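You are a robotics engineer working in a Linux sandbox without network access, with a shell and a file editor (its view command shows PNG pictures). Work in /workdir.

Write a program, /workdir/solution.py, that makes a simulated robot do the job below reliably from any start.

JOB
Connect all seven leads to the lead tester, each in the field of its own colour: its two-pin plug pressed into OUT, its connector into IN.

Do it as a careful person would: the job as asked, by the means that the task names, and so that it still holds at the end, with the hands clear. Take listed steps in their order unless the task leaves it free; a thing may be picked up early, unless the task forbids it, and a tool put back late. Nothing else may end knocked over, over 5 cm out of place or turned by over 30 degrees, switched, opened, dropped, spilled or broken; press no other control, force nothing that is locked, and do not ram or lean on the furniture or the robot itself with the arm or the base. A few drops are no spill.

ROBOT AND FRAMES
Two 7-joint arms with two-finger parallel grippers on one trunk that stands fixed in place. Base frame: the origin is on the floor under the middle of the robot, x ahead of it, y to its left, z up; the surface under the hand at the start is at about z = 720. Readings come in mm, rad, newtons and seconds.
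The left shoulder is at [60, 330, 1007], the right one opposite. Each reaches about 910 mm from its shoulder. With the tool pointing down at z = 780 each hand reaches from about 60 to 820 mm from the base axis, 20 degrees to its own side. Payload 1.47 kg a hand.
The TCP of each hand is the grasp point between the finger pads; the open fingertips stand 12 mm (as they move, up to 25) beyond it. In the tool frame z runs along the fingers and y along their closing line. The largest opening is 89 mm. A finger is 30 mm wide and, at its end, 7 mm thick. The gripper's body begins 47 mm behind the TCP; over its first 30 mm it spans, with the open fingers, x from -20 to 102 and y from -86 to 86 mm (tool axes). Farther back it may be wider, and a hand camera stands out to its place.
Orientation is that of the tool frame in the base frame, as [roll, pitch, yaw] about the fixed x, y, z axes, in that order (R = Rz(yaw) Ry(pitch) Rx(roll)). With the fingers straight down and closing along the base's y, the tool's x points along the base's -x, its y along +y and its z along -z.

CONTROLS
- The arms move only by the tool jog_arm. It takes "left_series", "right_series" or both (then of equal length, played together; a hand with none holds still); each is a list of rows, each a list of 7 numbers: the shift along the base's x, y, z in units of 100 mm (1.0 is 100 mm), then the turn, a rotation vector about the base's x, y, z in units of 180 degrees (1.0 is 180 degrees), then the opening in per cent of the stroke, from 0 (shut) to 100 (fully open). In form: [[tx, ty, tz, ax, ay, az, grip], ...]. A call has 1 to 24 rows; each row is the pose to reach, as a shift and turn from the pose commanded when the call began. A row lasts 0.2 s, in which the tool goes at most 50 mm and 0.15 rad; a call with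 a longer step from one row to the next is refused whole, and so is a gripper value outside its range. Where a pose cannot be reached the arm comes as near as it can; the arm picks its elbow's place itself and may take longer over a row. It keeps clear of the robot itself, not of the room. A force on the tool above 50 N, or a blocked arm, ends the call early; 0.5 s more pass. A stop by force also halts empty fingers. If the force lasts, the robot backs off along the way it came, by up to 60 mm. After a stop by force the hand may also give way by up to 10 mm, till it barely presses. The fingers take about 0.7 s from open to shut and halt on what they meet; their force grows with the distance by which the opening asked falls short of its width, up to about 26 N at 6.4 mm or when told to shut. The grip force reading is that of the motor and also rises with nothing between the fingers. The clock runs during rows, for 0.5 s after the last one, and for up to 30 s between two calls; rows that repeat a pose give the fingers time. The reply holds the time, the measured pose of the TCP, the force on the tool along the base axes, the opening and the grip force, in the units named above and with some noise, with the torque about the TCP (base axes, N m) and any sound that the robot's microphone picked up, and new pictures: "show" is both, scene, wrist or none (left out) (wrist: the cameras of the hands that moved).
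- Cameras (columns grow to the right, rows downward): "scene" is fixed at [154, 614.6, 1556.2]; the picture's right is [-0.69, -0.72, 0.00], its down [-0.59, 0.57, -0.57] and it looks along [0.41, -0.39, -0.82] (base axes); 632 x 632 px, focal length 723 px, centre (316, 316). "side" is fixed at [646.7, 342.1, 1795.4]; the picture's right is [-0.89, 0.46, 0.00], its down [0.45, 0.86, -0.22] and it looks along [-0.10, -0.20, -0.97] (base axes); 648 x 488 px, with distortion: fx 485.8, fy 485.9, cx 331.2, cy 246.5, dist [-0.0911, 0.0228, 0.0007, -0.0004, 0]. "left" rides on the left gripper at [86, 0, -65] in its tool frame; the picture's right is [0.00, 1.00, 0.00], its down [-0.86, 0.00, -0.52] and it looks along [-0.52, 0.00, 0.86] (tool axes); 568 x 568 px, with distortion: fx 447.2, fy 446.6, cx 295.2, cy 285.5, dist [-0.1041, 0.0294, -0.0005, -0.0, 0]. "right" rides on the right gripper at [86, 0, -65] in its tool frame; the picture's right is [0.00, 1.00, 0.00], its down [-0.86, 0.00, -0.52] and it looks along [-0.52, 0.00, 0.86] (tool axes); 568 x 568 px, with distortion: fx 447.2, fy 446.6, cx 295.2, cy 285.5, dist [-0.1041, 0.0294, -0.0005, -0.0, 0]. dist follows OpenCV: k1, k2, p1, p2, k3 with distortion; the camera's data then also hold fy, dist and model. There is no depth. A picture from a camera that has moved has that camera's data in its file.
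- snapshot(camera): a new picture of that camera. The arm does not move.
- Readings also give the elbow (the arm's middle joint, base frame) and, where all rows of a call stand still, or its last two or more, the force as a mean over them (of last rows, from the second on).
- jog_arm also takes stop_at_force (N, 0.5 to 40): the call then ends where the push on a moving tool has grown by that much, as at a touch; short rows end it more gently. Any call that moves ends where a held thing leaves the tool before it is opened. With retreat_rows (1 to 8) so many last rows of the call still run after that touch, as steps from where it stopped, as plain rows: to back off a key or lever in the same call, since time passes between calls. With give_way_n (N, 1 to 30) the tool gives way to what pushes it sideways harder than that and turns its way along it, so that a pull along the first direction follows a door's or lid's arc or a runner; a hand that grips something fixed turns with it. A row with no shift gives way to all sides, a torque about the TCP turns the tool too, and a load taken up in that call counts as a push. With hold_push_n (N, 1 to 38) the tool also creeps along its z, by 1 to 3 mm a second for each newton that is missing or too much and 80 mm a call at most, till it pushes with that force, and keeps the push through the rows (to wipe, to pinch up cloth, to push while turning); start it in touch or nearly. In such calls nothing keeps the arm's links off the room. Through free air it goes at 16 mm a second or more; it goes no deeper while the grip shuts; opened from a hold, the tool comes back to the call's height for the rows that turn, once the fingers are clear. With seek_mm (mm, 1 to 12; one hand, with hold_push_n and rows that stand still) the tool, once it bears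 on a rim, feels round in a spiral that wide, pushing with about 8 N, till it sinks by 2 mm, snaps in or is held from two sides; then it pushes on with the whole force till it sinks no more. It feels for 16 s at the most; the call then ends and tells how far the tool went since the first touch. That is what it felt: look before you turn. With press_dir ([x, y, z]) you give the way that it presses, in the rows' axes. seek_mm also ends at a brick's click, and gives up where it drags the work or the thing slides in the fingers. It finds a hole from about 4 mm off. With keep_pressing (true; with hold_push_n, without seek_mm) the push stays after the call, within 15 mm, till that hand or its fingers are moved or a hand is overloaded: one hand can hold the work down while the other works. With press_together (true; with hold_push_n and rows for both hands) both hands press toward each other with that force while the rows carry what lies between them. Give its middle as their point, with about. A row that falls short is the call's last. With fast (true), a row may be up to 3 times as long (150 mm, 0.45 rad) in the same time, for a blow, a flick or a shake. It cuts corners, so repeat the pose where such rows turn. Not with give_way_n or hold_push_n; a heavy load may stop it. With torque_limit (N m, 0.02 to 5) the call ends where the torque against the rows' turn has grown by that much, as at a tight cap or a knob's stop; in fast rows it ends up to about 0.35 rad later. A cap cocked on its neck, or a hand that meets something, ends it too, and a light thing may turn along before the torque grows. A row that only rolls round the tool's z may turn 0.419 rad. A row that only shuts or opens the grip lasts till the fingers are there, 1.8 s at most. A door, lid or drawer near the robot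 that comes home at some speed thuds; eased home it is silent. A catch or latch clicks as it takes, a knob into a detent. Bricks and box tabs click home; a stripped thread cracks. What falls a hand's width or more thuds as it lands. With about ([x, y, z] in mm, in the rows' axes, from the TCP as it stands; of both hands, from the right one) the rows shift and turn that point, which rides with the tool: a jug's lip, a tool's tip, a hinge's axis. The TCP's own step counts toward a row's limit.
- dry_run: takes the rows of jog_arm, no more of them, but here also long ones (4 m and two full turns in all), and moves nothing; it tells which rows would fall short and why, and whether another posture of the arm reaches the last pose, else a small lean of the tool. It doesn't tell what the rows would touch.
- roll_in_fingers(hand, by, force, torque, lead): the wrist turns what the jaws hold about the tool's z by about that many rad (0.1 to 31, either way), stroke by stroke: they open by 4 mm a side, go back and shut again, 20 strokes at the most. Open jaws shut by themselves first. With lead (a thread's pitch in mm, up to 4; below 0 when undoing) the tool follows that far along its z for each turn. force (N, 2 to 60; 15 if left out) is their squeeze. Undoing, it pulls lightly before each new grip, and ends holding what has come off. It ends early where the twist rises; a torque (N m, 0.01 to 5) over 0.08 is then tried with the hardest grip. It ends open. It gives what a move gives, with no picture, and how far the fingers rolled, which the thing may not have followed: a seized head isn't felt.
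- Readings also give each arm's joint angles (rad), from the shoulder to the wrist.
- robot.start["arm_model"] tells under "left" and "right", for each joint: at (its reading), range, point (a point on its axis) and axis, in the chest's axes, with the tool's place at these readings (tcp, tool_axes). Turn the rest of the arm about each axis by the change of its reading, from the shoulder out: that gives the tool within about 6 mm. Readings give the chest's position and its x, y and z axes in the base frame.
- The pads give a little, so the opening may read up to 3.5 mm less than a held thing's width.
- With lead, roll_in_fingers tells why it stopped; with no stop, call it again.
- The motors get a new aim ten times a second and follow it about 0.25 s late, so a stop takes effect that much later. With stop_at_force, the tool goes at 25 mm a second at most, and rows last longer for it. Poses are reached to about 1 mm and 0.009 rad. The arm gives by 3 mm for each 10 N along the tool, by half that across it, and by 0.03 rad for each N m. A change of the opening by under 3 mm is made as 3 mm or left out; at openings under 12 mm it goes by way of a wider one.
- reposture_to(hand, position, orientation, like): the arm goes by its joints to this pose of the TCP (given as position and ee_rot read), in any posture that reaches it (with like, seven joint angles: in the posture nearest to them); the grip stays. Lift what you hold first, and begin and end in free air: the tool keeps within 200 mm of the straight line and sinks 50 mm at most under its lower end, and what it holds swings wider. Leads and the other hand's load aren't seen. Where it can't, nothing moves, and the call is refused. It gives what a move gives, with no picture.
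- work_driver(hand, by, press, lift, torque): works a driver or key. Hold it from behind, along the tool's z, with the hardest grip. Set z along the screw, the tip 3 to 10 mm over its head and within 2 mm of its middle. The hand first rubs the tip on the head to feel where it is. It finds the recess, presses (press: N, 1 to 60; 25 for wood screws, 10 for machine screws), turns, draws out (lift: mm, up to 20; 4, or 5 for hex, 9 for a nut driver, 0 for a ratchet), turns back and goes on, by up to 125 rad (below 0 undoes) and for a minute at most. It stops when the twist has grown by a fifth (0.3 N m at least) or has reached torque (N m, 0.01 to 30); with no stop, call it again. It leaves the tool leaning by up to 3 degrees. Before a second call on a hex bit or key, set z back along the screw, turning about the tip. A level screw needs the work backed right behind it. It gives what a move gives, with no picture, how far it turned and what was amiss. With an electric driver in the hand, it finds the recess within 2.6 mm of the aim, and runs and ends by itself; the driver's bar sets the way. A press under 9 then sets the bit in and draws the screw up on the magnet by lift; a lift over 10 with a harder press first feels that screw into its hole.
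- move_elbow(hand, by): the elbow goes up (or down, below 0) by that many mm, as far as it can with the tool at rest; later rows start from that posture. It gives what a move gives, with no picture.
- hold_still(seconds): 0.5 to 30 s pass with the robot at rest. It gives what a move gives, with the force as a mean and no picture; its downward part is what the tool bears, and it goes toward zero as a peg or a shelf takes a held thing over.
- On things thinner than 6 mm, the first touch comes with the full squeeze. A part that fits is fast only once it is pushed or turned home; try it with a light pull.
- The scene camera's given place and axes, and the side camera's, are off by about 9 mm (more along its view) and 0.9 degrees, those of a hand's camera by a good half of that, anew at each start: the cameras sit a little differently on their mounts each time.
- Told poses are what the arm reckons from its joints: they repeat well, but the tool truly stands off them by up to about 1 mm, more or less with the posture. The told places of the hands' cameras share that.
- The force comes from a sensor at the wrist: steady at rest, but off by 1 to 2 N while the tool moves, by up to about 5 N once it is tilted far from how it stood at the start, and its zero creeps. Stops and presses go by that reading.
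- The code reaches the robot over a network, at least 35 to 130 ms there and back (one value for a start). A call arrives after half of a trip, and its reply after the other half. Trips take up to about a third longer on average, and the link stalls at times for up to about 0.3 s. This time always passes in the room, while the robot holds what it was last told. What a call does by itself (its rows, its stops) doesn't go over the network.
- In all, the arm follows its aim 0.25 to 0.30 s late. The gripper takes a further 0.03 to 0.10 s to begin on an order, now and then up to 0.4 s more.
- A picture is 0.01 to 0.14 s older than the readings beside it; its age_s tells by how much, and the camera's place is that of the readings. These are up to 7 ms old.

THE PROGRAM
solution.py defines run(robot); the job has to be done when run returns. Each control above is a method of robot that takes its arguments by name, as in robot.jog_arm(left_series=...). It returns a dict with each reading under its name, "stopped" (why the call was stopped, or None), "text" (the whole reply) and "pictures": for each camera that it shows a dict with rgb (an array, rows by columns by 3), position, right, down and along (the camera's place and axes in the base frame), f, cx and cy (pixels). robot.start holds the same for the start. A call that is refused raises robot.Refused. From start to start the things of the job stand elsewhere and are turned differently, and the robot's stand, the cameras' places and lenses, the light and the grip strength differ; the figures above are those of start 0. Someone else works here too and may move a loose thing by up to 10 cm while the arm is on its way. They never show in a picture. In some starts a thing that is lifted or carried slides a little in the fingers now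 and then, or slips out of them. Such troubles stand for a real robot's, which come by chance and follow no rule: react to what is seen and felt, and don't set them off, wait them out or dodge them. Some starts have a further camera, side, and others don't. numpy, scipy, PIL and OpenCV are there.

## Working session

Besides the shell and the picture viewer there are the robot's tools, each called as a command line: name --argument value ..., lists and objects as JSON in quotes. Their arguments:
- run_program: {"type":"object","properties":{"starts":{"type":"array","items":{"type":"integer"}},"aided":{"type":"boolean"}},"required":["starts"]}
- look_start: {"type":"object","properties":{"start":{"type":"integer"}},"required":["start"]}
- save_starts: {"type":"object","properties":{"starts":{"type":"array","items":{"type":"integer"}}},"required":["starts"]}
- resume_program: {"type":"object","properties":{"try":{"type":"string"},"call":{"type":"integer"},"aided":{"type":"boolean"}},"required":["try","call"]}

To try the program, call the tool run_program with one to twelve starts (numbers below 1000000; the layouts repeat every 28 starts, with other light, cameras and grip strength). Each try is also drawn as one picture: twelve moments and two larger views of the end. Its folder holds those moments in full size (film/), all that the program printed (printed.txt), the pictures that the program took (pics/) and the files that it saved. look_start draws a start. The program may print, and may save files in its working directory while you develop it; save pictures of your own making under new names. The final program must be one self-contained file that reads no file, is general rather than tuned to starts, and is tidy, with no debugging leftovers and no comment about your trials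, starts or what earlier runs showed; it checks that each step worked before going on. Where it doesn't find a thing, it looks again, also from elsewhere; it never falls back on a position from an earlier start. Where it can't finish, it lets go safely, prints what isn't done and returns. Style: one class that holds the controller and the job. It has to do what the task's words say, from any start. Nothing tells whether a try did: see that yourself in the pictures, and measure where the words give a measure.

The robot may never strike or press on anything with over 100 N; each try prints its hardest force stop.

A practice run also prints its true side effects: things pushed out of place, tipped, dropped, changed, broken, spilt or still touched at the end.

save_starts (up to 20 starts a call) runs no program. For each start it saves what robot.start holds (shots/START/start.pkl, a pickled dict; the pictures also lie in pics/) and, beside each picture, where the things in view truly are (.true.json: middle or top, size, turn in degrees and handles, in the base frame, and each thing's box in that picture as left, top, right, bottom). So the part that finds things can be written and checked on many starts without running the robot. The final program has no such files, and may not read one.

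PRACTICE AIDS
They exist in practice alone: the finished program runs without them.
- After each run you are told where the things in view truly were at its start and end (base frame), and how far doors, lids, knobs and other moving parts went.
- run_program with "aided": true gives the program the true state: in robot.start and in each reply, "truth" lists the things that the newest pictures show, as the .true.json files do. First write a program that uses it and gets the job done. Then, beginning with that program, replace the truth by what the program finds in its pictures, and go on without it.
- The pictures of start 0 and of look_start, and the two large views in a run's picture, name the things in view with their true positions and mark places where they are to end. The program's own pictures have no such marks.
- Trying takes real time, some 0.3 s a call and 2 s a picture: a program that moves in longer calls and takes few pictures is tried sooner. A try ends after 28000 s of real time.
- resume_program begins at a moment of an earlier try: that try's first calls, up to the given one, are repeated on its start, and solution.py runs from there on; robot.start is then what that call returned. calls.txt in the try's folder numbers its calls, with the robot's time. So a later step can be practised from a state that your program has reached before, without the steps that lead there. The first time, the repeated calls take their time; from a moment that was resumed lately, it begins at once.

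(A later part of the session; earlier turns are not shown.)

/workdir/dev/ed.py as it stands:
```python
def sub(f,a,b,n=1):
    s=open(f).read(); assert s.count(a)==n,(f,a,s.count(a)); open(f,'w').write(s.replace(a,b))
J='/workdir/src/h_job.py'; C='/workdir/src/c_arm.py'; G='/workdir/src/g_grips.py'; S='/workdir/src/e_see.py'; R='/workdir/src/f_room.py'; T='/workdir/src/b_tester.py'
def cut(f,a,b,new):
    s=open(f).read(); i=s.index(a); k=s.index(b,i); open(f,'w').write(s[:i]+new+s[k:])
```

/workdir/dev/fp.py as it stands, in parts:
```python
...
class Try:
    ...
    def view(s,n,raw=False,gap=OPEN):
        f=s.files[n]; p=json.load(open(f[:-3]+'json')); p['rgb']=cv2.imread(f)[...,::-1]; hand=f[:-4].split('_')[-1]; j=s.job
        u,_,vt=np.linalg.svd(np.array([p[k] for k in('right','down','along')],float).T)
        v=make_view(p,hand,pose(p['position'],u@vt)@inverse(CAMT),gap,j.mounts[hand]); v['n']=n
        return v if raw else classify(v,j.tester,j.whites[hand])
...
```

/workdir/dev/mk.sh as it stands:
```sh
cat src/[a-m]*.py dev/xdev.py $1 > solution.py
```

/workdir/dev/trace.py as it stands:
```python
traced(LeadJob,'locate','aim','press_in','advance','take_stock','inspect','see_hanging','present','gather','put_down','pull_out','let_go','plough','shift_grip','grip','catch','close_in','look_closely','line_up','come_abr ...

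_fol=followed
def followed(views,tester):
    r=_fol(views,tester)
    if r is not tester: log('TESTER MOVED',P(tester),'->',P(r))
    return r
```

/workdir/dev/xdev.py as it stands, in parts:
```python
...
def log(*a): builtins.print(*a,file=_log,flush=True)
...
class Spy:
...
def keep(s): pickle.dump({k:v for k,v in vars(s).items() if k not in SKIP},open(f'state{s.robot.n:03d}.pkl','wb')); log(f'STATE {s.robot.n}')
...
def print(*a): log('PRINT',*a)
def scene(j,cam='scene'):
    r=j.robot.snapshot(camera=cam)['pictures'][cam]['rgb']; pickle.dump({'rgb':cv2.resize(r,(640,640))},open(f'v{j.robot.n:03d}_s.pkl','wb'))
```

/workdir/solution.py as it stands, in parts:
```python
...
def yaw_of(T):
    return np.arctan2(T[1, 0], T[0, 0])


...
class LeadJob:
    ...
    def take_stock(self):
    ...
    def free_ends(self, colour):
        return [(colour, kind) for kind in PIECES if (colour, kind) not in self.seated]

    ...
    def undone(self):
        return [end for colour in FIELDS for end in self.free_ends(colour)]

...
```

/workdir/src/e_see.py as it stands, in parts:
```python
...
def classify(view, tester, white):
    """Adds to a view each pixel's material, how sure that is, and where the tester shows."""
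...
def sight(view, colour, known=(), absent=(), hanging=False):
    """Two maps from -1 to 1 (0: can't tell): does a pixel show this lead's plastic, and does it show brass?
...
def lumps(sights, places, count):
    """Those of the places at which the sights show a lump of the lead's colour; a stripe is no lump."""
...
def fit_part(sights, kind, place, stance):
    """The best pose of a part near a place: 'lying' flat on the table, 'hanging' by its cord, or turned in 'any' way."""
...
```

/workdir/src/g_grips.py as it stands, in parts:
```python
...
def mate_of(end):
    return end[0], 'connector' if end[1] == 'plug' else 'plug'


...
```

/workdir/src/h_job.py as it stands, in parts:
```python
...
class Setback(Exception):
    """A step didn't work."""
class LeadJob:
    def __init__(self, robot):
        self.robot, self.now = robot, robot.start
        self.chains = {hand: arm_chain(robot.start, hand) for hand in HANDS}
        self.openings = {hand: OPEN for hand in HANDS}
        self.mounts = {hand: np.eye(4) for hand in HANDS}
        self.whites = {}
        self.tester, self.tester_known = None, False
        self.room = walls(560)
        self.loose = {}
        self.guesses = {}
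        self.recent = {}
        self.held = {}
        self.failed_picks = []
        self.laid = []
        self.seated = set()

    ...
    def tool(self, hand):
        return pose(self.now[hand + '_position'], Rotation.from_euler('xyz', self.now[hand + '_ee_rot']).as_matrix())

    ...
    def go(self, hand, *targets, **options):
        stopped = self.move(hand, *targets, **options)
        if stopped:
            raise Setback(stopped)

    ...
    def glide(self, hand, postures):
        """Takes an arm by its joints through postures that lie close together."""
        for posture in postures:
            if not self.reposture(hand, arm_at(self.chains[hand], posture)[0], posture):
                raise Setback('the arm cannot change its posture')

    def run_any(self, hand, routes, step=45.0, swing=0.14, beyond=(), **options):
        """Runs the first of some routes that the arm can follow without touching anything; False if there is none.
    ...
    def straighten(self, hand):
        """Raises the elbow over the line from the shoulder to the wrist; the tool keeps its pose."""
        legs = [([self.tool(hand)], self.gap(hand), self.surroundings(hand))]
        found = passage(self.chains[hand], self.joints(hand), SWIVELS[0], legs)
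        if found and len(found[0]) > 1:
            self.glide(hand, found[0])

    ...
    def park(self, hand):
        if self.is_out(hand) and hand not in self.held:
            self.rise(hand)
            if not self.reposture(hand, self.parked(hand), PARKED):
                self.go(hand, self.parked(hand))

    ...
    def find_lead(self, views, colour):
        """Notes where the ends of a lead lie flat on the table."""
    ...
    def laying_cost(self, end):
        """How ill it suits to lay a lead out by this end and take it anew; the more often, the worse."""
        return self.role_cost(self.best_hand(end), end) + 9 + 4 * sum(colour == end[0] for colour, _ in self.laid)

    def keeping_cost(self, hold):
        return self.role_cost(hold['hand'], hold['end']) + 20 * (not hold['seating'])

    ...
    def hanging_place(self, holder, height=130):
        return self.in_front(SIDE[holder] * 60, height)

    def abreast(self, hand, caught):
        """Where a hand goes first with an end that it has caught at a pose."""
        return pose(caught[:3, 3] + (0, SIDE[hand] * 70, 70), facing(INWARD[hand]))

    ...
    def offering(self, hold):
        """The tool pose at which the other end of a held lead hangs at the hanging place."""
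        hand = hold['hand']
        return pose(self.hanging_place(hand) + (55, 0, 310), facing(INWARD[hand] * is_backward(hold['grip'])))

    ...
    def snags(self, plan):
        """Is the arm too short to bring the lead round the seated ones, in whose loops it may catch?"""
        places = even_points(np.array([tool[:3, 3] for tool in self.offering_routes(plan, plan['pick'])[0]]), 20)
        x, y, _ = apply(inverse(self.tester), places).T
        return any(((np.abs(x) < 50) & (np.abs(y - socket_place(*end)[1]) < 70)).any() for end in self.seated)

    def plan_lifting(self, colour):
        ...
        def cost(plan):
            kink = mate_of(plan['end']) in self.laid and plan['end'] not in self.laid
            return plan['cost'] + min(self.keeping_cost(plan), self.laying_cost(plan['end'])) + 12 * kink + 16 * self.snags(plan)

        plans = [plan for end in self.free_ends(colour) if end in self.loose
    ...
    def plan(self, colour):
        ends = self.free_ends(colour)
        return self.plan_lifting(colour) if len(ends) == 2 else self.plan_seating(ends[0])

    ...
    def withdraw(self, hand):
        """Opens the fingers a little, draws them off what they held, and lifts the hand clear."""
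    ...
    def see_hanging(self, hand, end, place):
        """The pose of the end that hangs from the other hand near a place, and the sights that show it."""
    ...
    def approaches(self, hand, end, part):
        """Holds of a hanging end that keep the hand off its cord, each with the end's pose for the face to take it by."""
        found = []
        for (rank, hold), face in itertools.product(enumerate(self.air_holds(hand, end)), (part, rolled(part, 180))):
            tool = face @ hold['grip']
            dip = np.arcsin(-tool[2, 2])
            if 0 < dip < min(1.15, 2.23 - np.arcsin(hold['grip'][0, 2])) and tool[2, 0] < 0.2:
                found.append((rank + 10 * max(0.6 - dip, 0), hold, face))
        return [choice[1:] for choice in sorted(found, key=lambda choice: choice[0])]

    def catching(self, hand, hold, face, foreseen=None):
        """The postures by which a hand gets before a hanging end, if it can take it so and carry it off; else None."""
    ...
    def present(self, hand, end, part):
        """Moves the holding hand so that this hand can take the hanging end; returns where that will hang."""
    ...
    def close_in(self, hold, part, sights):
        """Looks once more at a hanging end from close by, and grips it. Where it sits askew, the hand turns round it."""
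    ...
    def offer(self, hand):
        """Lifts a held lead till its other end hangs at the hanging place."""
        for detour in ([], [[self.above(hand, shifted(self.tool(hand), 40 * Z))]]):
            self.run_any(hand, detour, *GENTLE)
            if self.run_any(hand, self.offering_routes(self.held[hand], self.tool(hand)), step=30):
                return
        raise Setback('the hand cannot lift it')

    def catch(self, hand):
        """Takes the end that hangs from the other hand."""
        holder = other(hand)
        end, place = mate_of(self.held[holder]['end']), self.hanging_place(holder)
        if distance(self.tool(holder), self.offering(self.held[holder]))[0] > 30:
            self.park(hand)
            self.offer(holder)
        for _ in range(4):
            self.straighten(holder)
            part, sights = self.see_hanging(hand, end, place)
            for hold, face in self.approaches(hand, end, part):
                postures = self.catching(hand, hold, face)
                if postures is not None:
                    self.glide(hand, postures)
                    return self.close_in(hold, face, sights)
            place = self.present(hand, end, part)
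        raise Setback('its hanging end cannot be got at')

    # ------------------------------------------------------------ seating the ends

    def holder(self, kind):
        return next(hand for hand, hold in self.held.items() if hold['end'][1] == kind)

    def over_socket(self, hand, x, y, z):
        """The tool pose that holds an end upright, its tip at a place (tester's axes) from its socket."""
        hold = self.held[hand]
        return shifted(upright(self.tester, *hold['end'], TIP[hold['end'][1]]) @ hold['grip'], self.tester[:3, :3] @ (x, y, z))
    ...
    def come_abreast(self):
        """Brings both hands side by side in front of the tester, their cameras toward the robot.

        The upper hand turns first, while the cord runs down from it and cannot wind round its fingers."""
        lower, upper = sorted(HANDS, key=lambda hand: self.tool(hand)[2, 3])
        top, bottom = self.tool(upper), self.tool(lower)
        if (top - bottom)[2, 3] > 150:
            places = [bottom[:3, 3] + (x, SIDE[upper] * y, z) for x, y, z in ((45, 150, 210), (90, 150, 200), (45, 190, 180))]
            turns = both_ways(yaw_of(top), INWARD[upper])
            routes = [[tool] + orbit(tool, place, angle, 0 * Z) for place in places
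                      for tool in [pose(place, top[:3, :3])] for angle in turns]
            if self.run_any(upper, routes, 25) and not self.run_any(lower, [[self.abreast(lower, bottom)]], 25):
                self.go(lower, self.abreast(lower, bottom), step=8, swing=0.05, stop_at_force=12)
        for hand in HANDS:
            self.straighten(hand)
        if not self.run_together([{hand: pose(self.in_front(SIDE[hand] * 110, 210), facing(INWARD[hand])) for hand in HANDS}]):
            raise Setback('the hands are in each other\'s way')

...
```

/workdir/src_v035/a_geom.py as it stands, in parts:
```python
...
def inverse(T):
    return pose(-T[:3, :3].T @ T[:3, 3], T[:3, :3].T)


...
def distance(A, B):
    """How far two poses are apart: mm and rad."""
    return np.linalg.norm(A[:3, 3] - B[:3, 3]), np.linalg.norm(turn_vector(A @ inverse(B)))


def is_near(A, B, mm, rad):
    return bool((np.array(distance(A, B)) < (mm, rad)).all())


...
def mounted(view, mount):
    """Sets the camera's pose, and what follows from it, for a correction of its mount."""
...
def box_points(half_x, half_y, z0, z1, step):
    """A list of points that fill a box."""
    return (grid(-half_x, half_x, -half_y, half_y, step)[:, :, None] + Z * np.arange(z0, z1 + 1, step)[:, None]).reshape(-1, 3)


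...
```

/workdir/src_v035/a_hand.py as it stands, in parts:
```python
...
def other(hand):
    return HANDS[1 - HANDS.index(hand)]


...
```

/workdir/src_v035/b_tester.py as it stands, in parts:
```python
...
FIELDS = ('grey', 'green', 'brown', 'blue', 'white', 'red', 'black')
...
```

```bash
cd /workdir; cat > /tmp/e6.py <<'E'
exec(open('/workdir/dev/ed.py').read())
sub(J,'''        self.failed_picks = []
''','''        self.failed_picks = []
        self.failed_catches = []
''')
sub(J,'''            return plan['cost'] + min(self.keeping_cost(plan), self.laying_cost(plan['end'])) + 12 * kink + 16 * self.snags(plan)
''','''            return (plan['cost'] + min(self.keeping_cost(plan), self.laying_cost(plan['end'])) + 12 * kink
                    + 16 * self.snags(plan) + 10 * self.failed_catches.count(mate_of(plan['end'])))
''')
sub(J,'''        """Holds of a hanging end that keep the hand off its cord, each with the end's pose for the face to take it by."""
        found = []
''','''        """Holds of a hanging end that keep the hand off its cord, each with the end's pose for the face to take it by.

        After a miss the hand comes in less steeply."""
        found, steepest = [], 0.92 if self.failed_catches.count(end) % 2 else 1.15
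''')
sub(J,'''if 0 < dip < min(1.15, ''','''if 0 < dip < min(steepest, ''')
cut(J,'''    def catch(self, hand):''','''    # ------------------------------------------------------------ seating the ends''','''    def catch(self, hand):
        """Takes the end that hangs from the other hand."""
        holder = other(hand)
        end, place = mate_of(self.held[holder]['end']), self.hanging_place(holder)
        if distance(self.tool(holder), self.offering(self.held[holder]))[0] > 30:
            self.park(hand)
            self.offer(holder)
        try:
            for _ in range(4):
                self.straighten(holder)
                part, sights = self.see_hanging(hand, end, place)
                for hold, face in self.approaches(hand, end, part):
                    postures = self.catching(hand, hold, face)
                    if postures is not None:
                        self.glide(hand, postures)
                        return self.close_in(hold, face, sights)
                place = self.present(hand, end, part)
            raise Setback('its hanging end cannot be got at')
        except Setback:
            self.failed_catches.append(end)
            raise

''')
sub(J,'''        The upper hand turns first, while the cord runs down from it and cannot wind round its fingers."""''',
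'''        The upper hand turns first, while the cord runs down from it and cannot wind round its fingers.
        If the cord goes taut all the same, the lower hand lets go."""''')
sub(J,'''            if self.run_any(upper, routes, 25) and not self.run_any(lower, [[self.abreast(lower, bottom)]], 25):
''','''            try:
                turned = self.run_any(upper, routes, 25, stop_at_force=18)
            except Setback:
                self.failed_catches.append(self.held[lower]['end'])
                self.withdraw(lower)
                raise
            if turned and not self.run_any(lower, [[self.abreast(lower, bottom)]], 25):
''')
E
python /tmp/e6.py; time python dev/d28.py
```

```text
0: bro Lp~ Lp Rc | blu Lp~ Lp Rc | bla Rp Lc
1: blu Lp~ Lp Rc | bla Rp Lc
2: bro Lp~ Lp Rc | blu Lp~ Lp Rc | red Lp~ Lp Rc | bla Rp Lc
3: bro Lp~ Lp Rc | red Lp~ Lp Rc | bla Rp Lc
4: bro Rp~ Lp Rc | bla Rp Lc
5: bro Lp~ Lp Rc | blu Lp~ Lp Rc | red Lp~ Lp Rc | bla Rp~ Lp Rc
6: bro Lp~ Lp Rc
7: bro Lp~ Lp Rc | blu Lp~ Lp Rc
8: bro Lp~ Lp Rc | bla Rp Lc
9: bro Lp~ Lp Rc | red Lp~ Lp Rc | bla Rp Lc
10: bro Lp~ Lp Rc | blu Lp~ Lp Rc | red Lp~ Lp Rc | bla Rp Lc
11: bro Lp~ Lp Rc | bla Rp Lc
12: blu Lp~ Lp Rc | red Lp~ Lp Rc
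13: bro Lp~ Lp Rc | blu Lp~ Lp Rc | red Lp~ Lp Rc | bla Rp Lc
14: bro Lp~ Lp Rc | whi Rc Lp TROUBLE (117, 'left', array([359., -58., 871.]), [0.74, 0.03, 0.15, 2.69, -0.06, -0.26, -2.94]) | red Lp~ Lp Rc | bla Rp Lc
15: bro Lp~ Lp Rc | blu Lp~ Lp Rc | red Lp~ Lp Rc
16: bro Lp~ Lp Rc | blu Lp~ Lp Rc | red Lp~ Lp Rc | bla Rp Lc
17: bro Lp~ Lp Rc | bla Rp Lc
18: bro Lp~ Lp Rc | blu Lp~ Lp Rc | red Lp~ Lp Rc | bla Rp Lc
19: bro Lp~ Lp Rc | blu Lp~ Lp Rc | red Lp~ Lp Rc
20: bro Lp~ Lp Rc | red Lp~ Lp Rc | bla Rp Lc
21: bro Lp~ Lp Rc | blu Lp~ Lp Rc | red Lp~ Lp Rc | bla Rp~ Lp Rc~ downR Lc
22: blu Lp~ Lp Rc | red Lp~ Lp Rc | bla Rp Lc
23: bro Rp~ Lp Rc~ [cannot bring it to its field] FAILED TROUBLE (11, 'right', array([367.,  47., 762.]), [0.73, 1.56, 1.14, 0.46, -1.08, 2.4, -3.03]) | blu Lp~ Lp Rc~ [cannot bring it to its field] FAILED | whi Rp~ Lp Rc~ [cannot bring it to its field] FAILED | red loc Rc~ loc Lc~ loc Lp ^34 Rc~ [cannot bring it to its field] FAILED 10s | bla Rp~ Lp Rc~ [cannot bring it to its field] FAILED
24: bro Lp~ Lp Rc | blu Lp~ Lp Rc
25: bro Lp~ Lp Rc | red Lp~ Lp Rc
26: bro Lp~ Lp Rc | bla Rp Lc
27: bro Lc~ Rc Lp | bla Rp Lc
real	3m9.515s
user	6m14.222s
sys	0m0.137s
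```

```bash
cd /workdir; cat > /tmp/t6.py <<'E'
exec(open('/workdir/dev/fp.py').read())
import re
OLD={}; exec(''.join(open(f).read() for f in sorted(glob.glob('/workdir/src_v035/[a-h]*.py'))),OLD)
def survey(a):
    T=Try(*a); j=T.job; views=[T.view(n) for n in T.nums[:8]]; o=OLD['LeadJob'](j.robot); o.tester=j.tester; j.loose={}
    for c in FIELDS: j.find_lead(views,c); o.find_lead(views,c)
    d=[(e,e in o.loose,e in j.loose) for e in set(o.loose)|set(j.loose) if e not in o.loose or e not in j.loose or not is_near(o.loose[e],j.loose[e],2,0.08)]
    return a,len(o.loose),len(j.loose),d
if __name__=='__main__':
    from multiprocessing import Pool
    A=[(d[:3],int(d[9:])) for d in sorted(os.listdir('/workdir/runs')) if d[:3] in('033','034','036')]
    for r in Pool(2).imap(survey,A): print(r,flush=True)
E
time python /tmp/t6.py
```

```text
(('033', 100), 14, 14, [])
(('033', 101), 14, 14, [])
(('033', 102), 14, 14, [])
(('033', 103), 14, 14, [])
(('034', 105), 14, 14, [])
(('034', 107), 14, 14, [])
(('034', 114), 14, 14, [])
(('034', 116), 14, 14, [])
(('034', 118), 14, 14, [])
(('034', 119), 14, 14, [])
Still running in the background as job /tmp/bash_jobs.1000/1cab2cb78696 (pid 12764).
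```

```bash
cd /workdir; cat > /tmp/t7.py <<'E'
exec(open('/workdir/dev/fp.py').read())
import re
OLD={}; exec(''.join(open(f).read() for f in sorted(glob.glob('/workdir/src_v035/[a-h]*.py'))),OLD)
def load(d,n):
    f,=glob.glob(f'{d}/v{n:03d}_[lr].pkl'); v=pickle.load(open(f,'rb'))
    mounted(v,inverse(v['told'])@v['pose']); return classify(v,v['tester'],v['white'])
def cases(d):
    L=open(d+'/log.txt').read().split('\n'); out=[]
    for i,l in enumerate(L):
        m=re.match(r">see_hanging (\w+) \((\w+),(\w+)\) \[(.*?)\]",l)
        if m:
            ns=[]
            for k in L[i+1:i+60]:
                g=re.match(r'\s+#(\d+) look',k)
                if g: ns.append(int(g[1]))
                if 'fits' in k: break
            if len(ns)==3: out.append((d,m[2],m[3],np.array(m[4].split(),float),ns))
    return out
def one(c):
    d,colour,kind,place,ns=c; vs=[load(d,n) for n in ns]
    s=[sight(v,colour,(),FIELDS,True) for v in vs]; room=box_points(110,130,-90,100,5)+place; room=room[room[:,2]>724]
    a,b=OLD['lumps'](s,room,2),lumps(s,room,2)
    if a and b and np.linalg.norm(a[0]-b[0])<8: return None
    f=lambda L:[(round(float(r['likeness']),2),r['pose'][:3,3].round().tolist()) for p in L for r in [fit_part(s,kind,p,'hanging')]]
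    return d[-12:],colour,kind,ns,'old',f(a),'new',f(b)
if __name__=='__main__':
    from multiprocessing import Pool
    C=[c for d in sorted(glob.glob('/workdir/runs/03[24]_*')) for c in cases(d) if c[1] in('black','white','grey','brown')]; print(len(C))
    for r in Pool(2).imap(one,C):
        if r: print(*r,flush=True)
E
time python /tmp/t7.py
```

```text
127
/032_start51 grey connector [232, 234, 235] old [(0.3, [428.0, 125.0, 895.0]), (-0.17, [320.0, 120.0, 924.0])] new [(0.3, [428.0, 125.0, 895.0]), (0.08, [428.0, 124.0, 894.0])]
/032_start59 grey connector [293, 297, 298] old [(-0.06, [509.0, 61.0, 860.0]), (-0.06, [509.0, 61.0, 860.0])] new [(-0.06, [509.0, 61.0, 860.0]), (-0.06, [511.0, 61.0, 860.0])]
/032_start59 grey plug [346, 350, 351] old [(0.24, [483.0, -110.0, 920.0]), (-0.14, [495.0, -129.0, 737.0])] new [(0.25, [483.0, -110.0, 920.0]), (-0.14, [495.0, -129.0, 737.0])]
034_start114 black plug [564, 568, 569] old [(-0.41, [339.0, -8.0, 955.0]), (-0.53, [496.0, -63.0, 779.0])] new [(-0.53, [496.0, -63.0, 779.0]), (-0.59, [493.0, 41.0, 794.0])]
real	2m0.453s
user	1m33.276s
sys	0m5.013s
```

```bash
cd /workdir; kill -- -$(cat /tmp/bash_jobs.1000/1cab2cb78696/pid); cat > dev/f37.py <<'E'
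import signal
class Cap(Exception): pass
_con=LeadJob.connect
def connect(s,colour):
    todo=s.free_ends(colour); _con(s,colour)
    if todo: scene(s)
LeadJob.connect=connect
_adv=LeadJob.advance
FORCE=set()
def advance(s,colour):
    if s.robot.n>520: raise Cap()
    if colour in FORCE and s.free_ends(colour)==[(colour,'connector')] and s.held:
        FORCE.discard(colour); log('FORCED')
        for h in s.held.values(): h['seating']=False
    return _adv(s,colour)
LeadJob.advance=advance
def _alarm(*a): raise TimeoutError('watchdog')
def run(robot):
    try: signal.signal(signal.SIGALRM,_alarm); signal.alarm(1100)
    except Exception as e: log('no alarm',e)
    j=LeadJob(Spy(robot))
    try:
        j.take_stock(); p=j.tester[:2,3]; yaw=np.degrees(yaw_of(j.tester)); log('tester',p,yaw)
        if np.linalg.norm(p-(650,93))<8 and yaw<-10: cs=['red','black']
        elif np.linalg.norm(p-(599,118))<8 and abs(yaw+2)<2: cs=['grey','brown','black']
        else: cs=['green','blue','red']; FORCE.update(cs)
        for c in cs: j.connect(c)
    except Cap: scene(j); log('CAP')
    except Exception: log(traceback.format_exc())
    signal.alarm(0)
    keep(j); log('END',j.undone())
E
sed -i "s/'line_up','come_abreast')/'line_up','come_abreast','plan_seating')/" dev/trace.py; sh dev/mk.sh dev/f37.py; python -c "import ast;ast.parse(open('solution.py').read())"
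```

```text
(no output)
```

run_program --starts '[329,21,49,77,105,133,314,0,1,4,8,11]' --aided true

```text
start 329: the program ran to its end; ended at 486 s after 227 calls; force stops 0; side effects: none; picture: runs/037_start329/film.png
truly, at the start (base frame, mm): black lead middle [721.0, -263.0, 723.0]; black lead plug middle [703.0, -153.0, 727.0], turned -4.0 degrees; black lead connector middle [755.0, -159.0, 727.0], turned -4.0 degrees; red lead middle [832.0, 440.0, 723.0]; red lead plug middle [801.0, 332.0, 727.0], turned 178.0 degrees; red lead connector middle [853.0, 331.0, 727.0], turned 178.0 degrees; white lead middle [560.0, -274.0, 723.0]; white lead plug middle [568.0, -163.0, 727.0], turned -17.0 degrees; white lead connector middle [617.0, -180.0, 727.0], turned -17.0 degrees; blue lead middle [511.0, 470.0, 723.0]; blue lead plug middle [521.0, 358.0, 727.0], turned -162.0 degrees; blue lead connector middle [570.0, 377.0, 727.0], turned -162.0 degrees; brown lead middle [776.0, 26.0, 723.0]; brown lead plug middle [798.0, 136.0, 727.0], turned -24.0 degrees; brown lead connector middle [844.0, 113.0, 727.0], turned -24.0 degrees; green lead middle [715.0, 477.0, 723.0]
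truly, at the end (base frame, mm): black lead middle [658.0, 185.0, 819.0]; black lead plug middle [685.0, 232.0, 785.0], turned 76.0 degrees; black lead connector middle [630.0, 246.0, 787.0], turned -105.0 degrees; red lead middle [618.0, 184.0, 803.0]; red lead plug middle [673.0, 185.0, 785.0], turned 76.0 degrees; red lead connector middle [619.0, 199.0, 787.0], turned 75.0 degrees; white lead middle [555.0, -274.0, 723.0]; white lead plug middle [568.0, -163.0, 727.0], turned -17.0 degrees; white lead connector middle [616.0, -182.0, 727.0], turned -21.0 degrees; blue lead middle [511.0, 470.0, 723.0]; blue lead plug middle [521.0, 358.0, 727.0], turned -162.0 degrees; blue lead connector middle [570.0, 377.0, 727.0], turned -162.0 degrees; brown lead middle [776.0, 26.0, 723.0]; brown lead plug middle [798.0, 136.0, 727.0], turned -24.0 degrees; brown lead connector middle [844.0, 113.0, 727.0], turned -24.0 degrees; green lead middle [715.0, 477.0, 723.0]

start 21: the program ran to its end; ended at 743 s after 328 calls; force stops 0; side effects: none; picture: runs/037_start21/film.png
truly, at the start (base frame, mm): black lead middle [721.0, -263.0, 723.0]; black lead plug middle [703.0, -153.0, 727.0], turned -4.0 degrees; black lead connector middle [755.0, -159.0, 727.0], turned -4.0 degrees; red lead middle [832.0, 440.0, 723.0]; red lead plug middle [801.0, 332.0, 727.0], turned 178.0 degrees; red lead connector middle [853.0, 331.0, 727.0], turned 178.0 degrees; white lead middle [560.0, -274.0, 723.0]; white lead plug middle [568.0, -163.0, 727.0], turned -17.0 degrees; white lead connector middle [617.0, -180.0, 727.0], turned -17.0 degrees; blue lead middle [511.0, 470.0, 723.0]; blue lead plug middle [521.0, 358.0, 727.0], turned -162.0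 degrees; blue lead connector middle [570.0, 377.0, 727.0], turned -162.0 degrees; brown lead middle [776.0, 26.0, 723.0]; brown lead plug middle [798.0, 136.0, 727.0], turned -24.0 degrees; brown lead connector middle [844.0, 113.0, 727.0], turned -24.0 degrees; green lead middle [715.0, 477.0, 723.0]
truly, at the end (base frame, mm): black lead middle [639.0, 231.0, 791.0]; black lead plug middle [685.0, 232.0, 785.0], turned 76.0 degrees; black lead connector middle [543.0, 298.0, 735.0], turned -80.0 degrees; red lead middle [621.0, 216.0, 811.0]; red lead plug middle [673.0, 185.0, 785.0], turned 76.0 degrees; red lead connector middle [619.0, 199.0, 787.0], turned 76.0 degrees; white lead middle [553.0, -274.0, 723.0]; white lead plug middle [568.0, -163.0, 727.0], turned -17.0 degrees; white lead connector middle [616.0, -184.0, 727.0], turned -22.0 degrees; blue lead middle [511.0, 470.0, 723.0]; blue lead plug middle [521.0, 358.0, 727.0], turned -162.0 degrees; blue lead connector middle [570.0, 377.0, 727.0], turned -162.0 degrees; brown lead middle [776.0, 26.0, 723.0]; brown lead plug middle [798.0, 136.0, 727.0], turned -24.0 degrees; brown lead connector middle [844.0, 113.0, 727.0], turned -24.0 degrees; green lead middle [715.0, 477.0, 723.0]

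start 49: the program ran to its end; ended at 458 s after 214 calls; force stops 0; side effects: none; picture: runs/037_start49/film.png
truly, at the start (base frame, mm): black lead middle [721.0, -263.0, 723.0]; black lead plug middle [703.0, -153.0, 727.0], turned -4.0 degrees; black lead connector middle [755.0, -158.0, 727.0], turned -4.0 degrees; red lead middle [832.0, 440.0, 723.0]; red lead plug middle [801.0, 332.0, 727.0], turned 178.0 degrees; red lead connector middle [853.0, 332.0, 727.0], turned 178.0 degrees; white lead middle [560.0, -274.0, 723.0]; white lead plug middle [568.0, -163.0, 727.0], turned -17.0 degrees; white lead connector middle [617.0, -180.0, 727.0], turned -17.0 degrees; blue lead middle [511.0, 470.0, 723.0]; blue lead plug middle [521.0, 359.0, 727.0], turned -162.0 degrees; blue lead connector middle [569.0, 377.0, 727.0], turned -162.0 degrees; brown lead middle [776.0, 27.0, 723.0]; brown lead plug middle [798.0, 136.0, 727.0], turned -24.0 degrees; brown lead connector middle [844.0, 113.0, 727.0], turned -24.0 degrees; green lead middle [715.0, 477.0, 723.0]
truly, at the end (base frame, mm): black lead middle [663.0, 186.0, 809.0]; black lead plug middle [685.0, 232.0, 785.0], turned 76.0 degrees; black lead connector middle [631.0, 246.0, 787.0], turned -105.0 degrees; red lead middle [617.0, 192.0, 806.0]; red lead plug middle [673.0, 185.0, 785.0], turned 76.0 degrees; red lead connector middle [619.0, 199.0, 787.0], turned 75.0 degrees; white lead middle [560.0, -274.0, 723.0]; white lead plug middle [568.0, -163.0, 727.0], turned -17.0 degrees; white lead connector middle [617.0, -180.0, 727.0], turned -17.0 degrees; blue lead middle [511.0, 470.0, 723.0]; blue lead plug middle [521.0, 359.0, 727.0], turned -162.0 degrees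; blue lead connector middle [569.0, 377.0, 727.0], turned -162.0 degrees; brown lead middle [776.0, 27.0, 723.0]; brown lead plug middle [798.0, 136.0, 727.0], turned -24.0 degrees; brown lead connector middle [844.0, 113.0, 727.0], turned -24.0 degrees; green lead middle [715.0, 477.0, 723.0]

start 77: the program ran to its end; ended at 490 s after 213 calls; force stops 0; side effects: none; picture: runs/037_start77/film.png
truly, at the start (base frame, mm): black lead middle [721.0, -263.0, 723.0]; black lead plug middle [703.0, -153.0, 727.0], turned -4.0 degrees; black lead connector middle [755.0, -158.0, 727.0], turned -4.0 degrees; red lead middle [832.0, 440.0, 723.0]; red lead plug middle [801.0, 332.0, 727.0], turned 178.0 degrees; red lead connector middle [853.0, 332.0, 727.0], turned 178.0 degrees; white lead middle [560.0, -274.0, 723.0]; white lead plug middle [568.0, -163.0, 727.0], turned -17.0 degrees; white lead connector middle [617.0, -180.0, 727.0], turned -17.0 degrees; blue lead middle [511.0, 470.0, 723.0]; blue lead plug middle [521.0, 359.0, 727.0], turned -162.0 degrees; blue lead connector middle [569.0, 377.0, 727.0], turned -162.0 degrees; brown lead middle [776.0, 27.0, 723.0]; brown lead plug middle [798.0, 136.0, 727.0], turned -24.0 degrees; brown lead connector middle [844.0, 113.0, 727.0], turned -24.0 degrees; green lead middle [715.0, 477.0, 723.0]
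truly, at the end (base frame, mm): black lead middle [664.0, 187.0, 813.0]; black lead plug middle [685.0, 232.0, 785.0], turned 76.0 degrees; black lead connector middle [631.0, 246.0, 787.0], turned -104.0 degrees; red lead middle [654.0, 164.0, 802.0]; red lead plug middle [673.0, 186.0, 786.0], turned -104.0 degrees; red lead connector middle [619.0, 199.0, 787.0], turned -106.0 degrees; white lead middle [560.0, -274.0, 723.0]; white lead plug middle [568.0, -163.0, 727.0], turned -17.0 degrees; white lead connector middle [617.0, -180.0, 727.0], turned -17.0 degrees; blue lead middle [511.0, 470.0, 723.0]; blue lead plug middle [521.0, 359.0, 727.0], turned -162.0 degrees; blue lead connector middle [569.0, 377.0, 727.0], turned -162.0 degrees; brown lead middle [776.0, 27.0, 723.0]; brown lead plug middle [798.0, 136.0, 727.0], turned -24.0 degrees; brown lead connector middle [844.0, 113.0, 727.0], turned -24.0 degrees; green lead middle [715.0, 477.0, 723.0]

start 105: the program ran to its end; ended at 503 s after 230 calls; force stops 0; side effects: none; picture: runs/037_start105/film.png
truly, at the start (base frame, mm): black lead middle [721.0, -263.0, 723.0]; black lead plug middle [703.0, -153.0, 727.0], turned -4.0 degrees; black lead connector middle [755.0, -158.0, 727.0], turned -4.0 degrees; red lead middle [832.0, 440.0, 723.0]; red lead plug middle [801.0, 332.0, 727.0], turned 178.0 degrees; red lead connector middle [853.0, 332.0, 727.0], turned 178.0 degrees; white lead middle [560.0, -274.0, 723.0]; white lead plug middle [568.0, -163.0, 727.0], turned -17.0 degrees; white lead connector middle [617.0, -180.0, 727.0], turned -17.0 degrees; blue lead middle [511.0, 470.0, 723.0]; blue lead plug middle [521.0, 359.0, 727.0], turned -162.0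 degrees; blue lead connector middle [569.0, 377.0, 727.0], turned -162.0 degrees; brown lead middle [776.0, 27.0, 723.0]; brown lead plug middle [798.0, 136.0, 727.0], turned -24.0 degrees; brown lead connector middle [844.0, 113.0, 727.0], turned -24.0 degrees; green lead middle [715.0, 477.0, 723.0]
truly, at the end (base frame, mm): black lead middle [663.0, 186.0, 811.0]; black lead plug middle [685.0, 232.0, 785.0], turned 76.0 degrees; black lead connector middle [631.0, 246.0, 787.0], turned -105.0 degrees; red lead middle [616.0, 189.0, 805.0]; red lead plug middle [673.0, 185.0, 785.0], turned 76.0 degrees; red lead connector middle [619.0, 199.0, 787.0], turned 75.0 degrees; white lead middle [557.0, -274.0, 723.0]; white lead plug middle [568.0, -163.0, 727.0], turned -17.0 degrees; white lead connector middle [616.0, -181.0, 727.0], turned -19.0 degrees; blue lead middle [511.0, 470.0, 723.0]; blue lead plug middle [521.0, 359.0, 727.0], turned -162.0 degrees; blue lead connector middle [569.0, 377.0, 727.0], turned -162.0 degrees; brown lead middle [776.0, 27.0, 723.0]; brown lead plug middle [798.0, 136.0, 727.0], turned -24.0 degrees; brown lead connector middle [844.0, 113.0, 727.0], turned -24.0 degrees; green lead middle [714.0, 477.0, 723.0]

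start 133: the program ran to its end; ended at 574 s after 285 calls; force stops 0; side effects: none; picture: runs/037_start133/film.png
truly, at the start (base frame, mm): black lead middle [721.0, -263.0, 723.0]; black lead plug middle [703.0, -153.0, 727.0], turned -4.0 degrees; black lead connector middle [755.0, -159.0, 727.0], turned -4.0 degrees; red lead middle [832.0, 440.0, 723.0]; red lead plug middle [801.0, 332.0, 727.0], turned 178.0 degrees; red lead connector middle [853.0, 331.0, 727.0], turned 178.0 degrees; white lead middle [560.0, -274.0, 723.0]; white lead plug middle [568.0, -163.0, 727.0], turned -17.0 degrees; white lead connector middle [617.0, -180.0, 727.0], turned -17.0 degrees; blue lead middle [511.0, 470.0, 723.0]; blue lead plug middle [521.0, 358.0, 727.0], turned -162.0 degrees; blue lead connector middle [570.0, 377.0, 727.0], turned -162.0 degrees; brown lead middle [776.0, 26.0, 723.0]; brown lead plug middle [798.0, 136.0, 727.0], turned -24.0 degrees; brown lead connector middle [844.0, 113.0, 727.0], turned -24.0 degrees; green lead middle [715.0, 477.0, 723.0]
truly, at the end (base frame, mm): black lead middle [626.0, 194.0, 790.0]; black lead plug middle [685.0, 232.0, 785.0], turned 76.0 degrees; black lead connector middle [514.0, 239.0, 733.0], turned -81.0 degrees; red lead middle [613.0, 170.0, 804.0]; red lead plug middle [673.0, 185.0, 785.0], turned 76.0 degrees; red lead connector middle [619.0, 199.0, 787.0], turned 75.0 degrees; white lead middle [558.0, -275.0, 723.0]; white lead plug middle [568.0, -163.0, 727.0], turned -17.0 degrees; white lead connector middle [616.0, -182.0, 727.0], turned -18.0 degrees; blue lead middle [511.0, 470.0, 723.0]; blue lead plug middle [521.0, 358.0, 727.0], turned -162.0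 degrees; blue lead connector middle [570.0, 377.0, 727.0], turned -162.0 degrees; brown lead middle [776.0, 26.0, 723.0]; brown lead plug middle [798.0, 136.0, 727.0], turned -24.0 degrees; brown lead connector middle [844.0, 113.0, 727.0], turned -24.0 degrees; green lead middle [715.0, 477.0, 723.0]

start 314: the program ran to its end; ended at 495 s after 238 calls; force stops 0; side effects: none; picture: runs/037_start314/film.png
truly, at the start (base frame, mm): black lead middle [725.0, -159.0, 723.0]; black lead plug middle [701.0, -50.0, 727.0], turned -1.0 degrees; black lead connector middle [755.0, -54.0, 728.0], turned -1.0 degrees; red lead middle [796.0, 343.0, 723.0]; red lead plug middle [807.0, 231.0, 727.0], turned -161.0 degrees; red lead connector middle [855.0, 250.0, 727.0], turned -161.0 degrees; white lead middle [399.0, -165.0, 723.0]; white lead plug middle [401.0, -54.0, 727.0], turned -14.0 degrees; white lead connector middle [451.0, -68.0, 727.0], turned -14.0 degrees; blue lead middle [504.0, 373.0, 723.0]; blue lead plug middle [426.0, 293.0, 727.0], turned 149.0 degrees; blue lead connector middle [471.0, 268.0, 727.0], turned 149.0 degrees; brown lead middle [765.0, 43.0, 723.0]; brown lead plug middle [739.0, 152.0, 727.0], turned 0.0 degrees; brown lead connector middle [791.0, 149.0, 727.0], turned 0.0 degrees; green lead middle [712.0, 370.0, 723.0]
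truly, at the end (base frame, mm): black lead middle [604.0, 231.0, 868.0]; black lead plug middle [605.0, 261.0, 785.0], turned 88.0 degrees; black lead connector middle [549.0, 263.0, 787.0], turned 87.0 degrees; red lead middle [796.0, 343.0, 723.0]; red lead plug middle [807.0, 231.0, 727.0], turned -161.0 degrees; red lead connector middle [855.0, 250.0, 727.0], turned -161.0 degrees; white lead middle [399.0, -165.0, 723.0]; white lead plug middle [401.0, -54.0, 727.0], turned -14.0 degrees; white lead connector middle [451.0, -68.0, 727.0], turned -14.0 degrees; blue lead middle [504.0, 373.0, 723.0]; blue lead plug middle [426.0, 293.0, 727.0], turned 149.0 degrees; blue lead connector middle [471.0, 268.0, 727.0], turned 149.0 degrees; brown lead middle [590.0, 37.0, 819.0]; brown lead plug middle [598.0, 69.0, 785.0], turned 88.0 degrees; brown lead connector middle [542.0, 72.0, 787.0], turned 87.0 degrees; green lead middle [712.0, 370.0, 723.0]

start 0: the program ran to its end; ended at 580 s after 303 calls; force stops 0; side effects: none; picture: runs/037_start0/film.png
truly, at the start (base frame, mm): black lead middle [629.0, -224.0, 723.0]; black lead plug middle [604.0, -115.0, 727.0], turned 0.0 degrees; black lead connector middle [656.0, -117.0, 727.0], turned 0.0 degrees; red lead middle [720.0, 462.0, 723.0]; red lead plug middle [767.0, 360.0, 727.0], turned -142.0 degrees; red lead connector middle [806.0, 393.0, 727.0], turned -142.0 degrees; white lead middle [477.0, -208.0, 723.0]; white lead plug middle [449.0, -100.0, 727.0], turned 1.0 degrees; white lead connector middle [501.0, -101.0, 727.0], turned 1.0 degrees; blue lead middle [368.0, 503.0, 723.0]; blue lead plug middle [403.0, 397.0, 727.0], turned -148.0 degrees; blue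 lead connector middle [447.0, 426.0, 727.0], turned -148.0 degrees; brown lead middle [802.0, 78.0, 723.0]; brown lead plug middle [758.0, 181.0, 727.0], turned 10.0 degrees; brown lead connector middle [809.0, 188.0, 727.0], turned 10.0 degrees; green lead middle [695.0, 386.0, 723.0]
truly, at the end (base frame, mm): black lead middle [629.0, -224.0, 723.0]; black lead plug middle [604.0, -115.0, 727.0], turned 0.0 degrees; black lead connector middle [656.0, -117.0, 727.0], turned 0.0 degrees; red lead middle [513.0, 229.0, 808.0]; red lead plug middle [565.0, 240.0, 785.0], turned 100.0 degrees; red lead connector middle [509.0, 230.0, 787.0], turned 99.0 degrees; white lead middle [477.0, -208.0, 723.0]; white lead plug middle [449.0, -100.0, 727.0], turned 1.0 degrees; white lead connector middle [501.0, -101.0, 727.0], turned 1.0 degrees; blue lead middle [527.0, 136.0, 808.0]; blue lead plug middle [581.0, 145.0, 785.0], turned 100.0 degrees; blue lead connector middle [526.0, 136.0, 787.0], turned 100.0 degrees; brown lead middle [802.0, 78.0, 723.0]; brown lead plug middle [758.0, 181.0, 727.0], turned 10.0 degrees; brown lead connector middle [809.0, 188.0, 727.0], turned 10.0 degrees; green lead middle [539.0, 59.0, 812.0]

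start 1: the program ran to its end; ended at 602 s after 309 calls; force stops 0; side effects: none; picture: runs/037_start1/film.png
truly, at the start (base frame, mm): black lead middle [721.0, -104.0, 723.0]; black lead plug middle [715.0, -4.0, 727.0], turned 5.0 degrees; black lead connector middle [767.0, -1.0, 727.0], turned 5.0 degrees; red lead middle [796.0, 397.0, 723.0]; red lead plug middle [804.0, 285.0, 727.0], turned -163.0 degrees; red lead connector middle [853.0, 302.0, 727.0], turned -163.0 degrees; white lead middle [460.0, -197.0, 723.0]; white lead plug middle [388.0, -112.0, 727.0], turned 27.0 degrees; white lead connector middle [436.0, -90.0, 727.0], turned 27.0 degrees; blue lead middle [562.0, 534.0, 723.0]; blue lead plug middle [496.0, 444.0, 727.0], turned 157.0 degrees; blue lead connector middle [545.0, 425.0, 727.0], turned 157.0 degrees; brown lead middle [715.0, 179.0, 723.0]; brown lead plug middle [676.0, 284.0, 727.0], turned 7.0 degrees; brown lead connector middle [728.0, 288.0, 727.0], turned 7.0 degrees; green lead middle [670.0, 510.0, 723.0]
truly, at the end (base frame, mm): black lead middle [721.0, -104.0, 723.0]; black lead plug middle [715.0, -4.0, 727.0], turned 5.0 degrees; black lead connector middle [767.0, -1.0, 727.0], turned 5.0 degrees; red lead middle [479.0, 246.0, 808.0]; red lead plug middle [530.0, 258.0, 785.0], turned 102.0 degrees; red lead connector middle [475.0, 247.0, 787.0], turned 101.0 degrees; white lead middle [460.0, -197.0, 723.0]; white lead plug middle [388.0, -112.0, 727.0], turned 27.0 degrees; white lead connector middle [436.0, -90.0, 727.0], turned 27.0 degrees; blue lead middle [498.0, 152.0, 808.0]; blue lead plug middle [549.0, 164.0, 785.0], turned 102.0 degrees; blue lead connector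 middle [494.0, 153.0, 787.0], turned 101.0 degrees; brown lead middle [715.0, 179.0, 723.0]; brown lead plug middle [676.0, 284.0, 727.0], turned 7.0 degrees; brown lead connector middle [728.0, 288.0, 727.0], turned 7.0 degrees; green lead middle [517.0, 57.0, 807.0]

start 4: the program ran to its end; ended at 636 s after 311 calls; force stops 0; side effects: none; picture: runs/037_start4/film.png
truly, at the start (base frame, mm): black lead middle [630.0, -374.0, 723.0]; black lead plug middle [604.0, -265.0, 727.0], turned 0.0 degrees; black lead connector middle [656.0, -267.0, 727.0], turned 0.0 degrees; red lead middle [767.0, 304.0, 723.0]; red lead plug middle [789.0, 194.0, 727.0], turned -155.0 degrees; red lead connector middle [835.0, 217.0, 727.0], turned -155.0 degrees; white lead middle [432.0, -352.0, 723.0]; white lead plug middle [393.0, -248.0, 727.0], turned 7.0 degrees; white lead connector middle [445.0, -243.0, 727.0], turned 7.0 degrees; blue lead middle [424.0, 304.0, 723.0]; blue lead plug middle [430.0, 192.0, 727.0], turned -164.0 degrees; blue lead connector middle [479.0, 209.0, 727.0], turned -164.0 degrees; brown lead middle [829.0, -133.0, 723.0]; brown lead plug middle [784.0, -30.0, 727.0], turned 10.0 degrees; brown lead connector middle [836.0, -23.0, 727.0], turned 10.0 degrees; green lead middle [550.0, 344.0, 723.0]
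truly, at the end (base frame, mm): black lead middle [630.0, -374.0, 723.0]; black lead plug middle [604.0, -265.0, 727.0], turned 0.0 degrees; black lead connector middle [656.0, -267.0, 727.0], turned 0.0 degrees; red lead middle [562.0, 87.0, 809.0]; red lead plug middle [615.0, 91.0, 785.0], turned 94.0 degrees; red lead connector middle [559.0, 87.0, 787.0], turned 93.0 degrees; white lead middle [432.0, -352.0, 723.0]; white lead plug middle [393.0, -248.0, 727.0], turned 7.0 degrees; white lead connector middle [445.0, -243.0, 727.0], turned 7.0 degrees; blue lead middle [566.0, -9.0, 809.0]; blue lead plug middle [622.0, -5.0, 786.0], turned 94.0 degrees; blue lead connector middle [566.0, -9.0, 787.0], turned 93.0 degrees; brown lead middle [829.0, -133.0, 723.0]; brown lead plug middle [784.0, -30.0, 727.0], turned 10.0 degrees; brown lead connector middle [836.0, -23.0, 727.0], turned 10.0 degrees; green lead middle [577.0, -107.0, 807.0]

start 8: the program ran to its end; ended at 579 s after 296 calls; force stops 0; side effects: none; picture: runs/037_start8/film.png
truly, at the start (base frame, mm): black lead middle [704.0, -223.0, 724.0]; black lead plug middle [676.0, -122.0, 727.0], turned 11.0 degrees; black lead connector middle [727.0, -114.0, 727.0], turned 11.0 degrees; red lead middle [729.0, 424.0, 723.0]; red lead plug middle [736.0, 312.0, 727.0], turned -163.0 degrees; red lead connector middle [785.0, 329.0, 727.0], turned -163.0 degrees; white lead middle [542.0, -320.0, 723.0]; white lead plug middle [494.0, -218.0, 727.0], turned 12.0 degrees; white lead connector middle [545.0, -209.0, 727.0], turned 12.0 degrees; blue lead middle [409.0, 352.0, 723.0]; blue lead plug middle [392.0, 242.0, 727.0], turned -176.0 degrees; blue lead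 connector middle [443.0, 248.0, 727.0], turned -176.0 degrees; brown lead middle [750.0, 29.0, 723.0]; brown lead plug middle [683.0, 118.0, 727.0], turned 24.0 degrees; brown lead connector middle [731.0, 138.0, 727.0], turned 24.0 degrees; green lead middle [628.0, 408.0, 723.0]
truly, at the end (base frame, mm): black lead middle [704.0, -223.0, 724.0]; black lead plug middle [676.0, -122.0, 727.0], turned 11.0 degrees; black lead connector middle [727.0, -114.0, 727.0], turned 11.0 degrees; red lead middle [515.0, 138.0, 809.0]; red lead plug middle [569.0, 137.0, 785.0], turned 89.0 degrees; red lead connector middle [513.0, 138.0, 787.0], turned 88.0 degrees; white lead middle [542.0, -320.0, 723.0]; white lead plug middle [494.0, -218.0, 727.0], turned 12.0 degrees; white lead connector middle [545.0, -209.0, 727.0], turned 12.0 degrees; blue lead middle [513.0, 43.0, 809.0]; blue lead plug middle [568.0, 41.0, 785.0], turned 89.0 degrees; blue lead connector middle [512.0, 42.0, 787.0], turned 88.0 degrees; brown lead middle [750.0, 29.0, 723.0]; brown lead plug middle [683.0, 118.0, 727.0], turned 24.0 degrees; brown lead connector middle [731.0, 138.0, 727.0], turned 24.0 degrees; green lead middle [515.0, -54.0, 807.0]

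start 11: the program ran to its end; ended at 659 s after 329 calls; force stops 0; side effects: none; picture: runs/037_start11/film.png
truly, at the start (base frame, mm): black lead middle [629.0, -314.0, 723.0]; black lead plug middle [601.0, -206.0, 727.0], turned 1.0 degrees; black lead connector middle [653.0, -207.0, 727.0], turned 1.0 degrees; red lead middle [725.0, 428.0, 723.0]; red lead plug middle [726.0, 316.0, 727.0], turned -166.0 degrees; red lead connector middle [776.0, 331.0, 727.0], turned -166.0 degrees; white lead middle [397.0, -313.0, 723.0]; white lead plug middle [412.0, -203.0, 727.0], turned -21.0 degrees; white lead connector middle [460.0, -223.0, 727.0], turned -21.0 degrees; blue lead middle [453.0, 430.0, 723.0]; blue lead plug middle [431.0, 320.0, 727.0], turned -178.0 degrees; blue lead connector middle [483.0, 324.0, 727.0], turned -178.0 degrees; brown lead middle [704.0, -28.0, 723.0]; brown lead plug middle [708.0, 84.0, 727.0], turned -15.0 degrees; brown lead connector middle [758.0, 68.0, 727.0], turned -15.0 degrees; green lead middle [699.0, 308.0, 723.0]
truly, at the end (base frame, mm): black lead middle [629.0, -314.0, 723.0]; black lead plug middle [601.0, -206.0, 727.0], turned 1.0 degrees; black lead connector middle [653.0, -207.0, 727.0], turned 1.0 degrees; red lead middle [496.0, 135.0, 808.0]; red lead plug middle [548.0, 143.0, 785.0], turned 97.0 degrees; red lead connector middle [492.0, 136.0, 787.0], turned 96.0 degrees; white lead middle [397.0, -313.0, 723.0]; white lead plug middle [412.0, -203.0, 727.0], turned -21.0 degrees; white lead connector middle [460.0, -223.0, 727.0], turned -21.0 degrees; blue lead middle [501.0, 41.0, 809.0]; blue lead plug middle [560.0, 47.0, 785.0], turned 97.0 degrees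; blue lead connector middle [504.0, 41.0, 787.0], turned 97.0 degrees; brown lead middle [704.0, -28.0, 723.0]; brown lead plug middle [708.0, 84.0, 727.0], turned -15.0 degrees; brown lead connector middle [758.0, 68.0, 727.0], turned -15.0 degrees; green lead middle [519.0, -33.0, 814.0]
```

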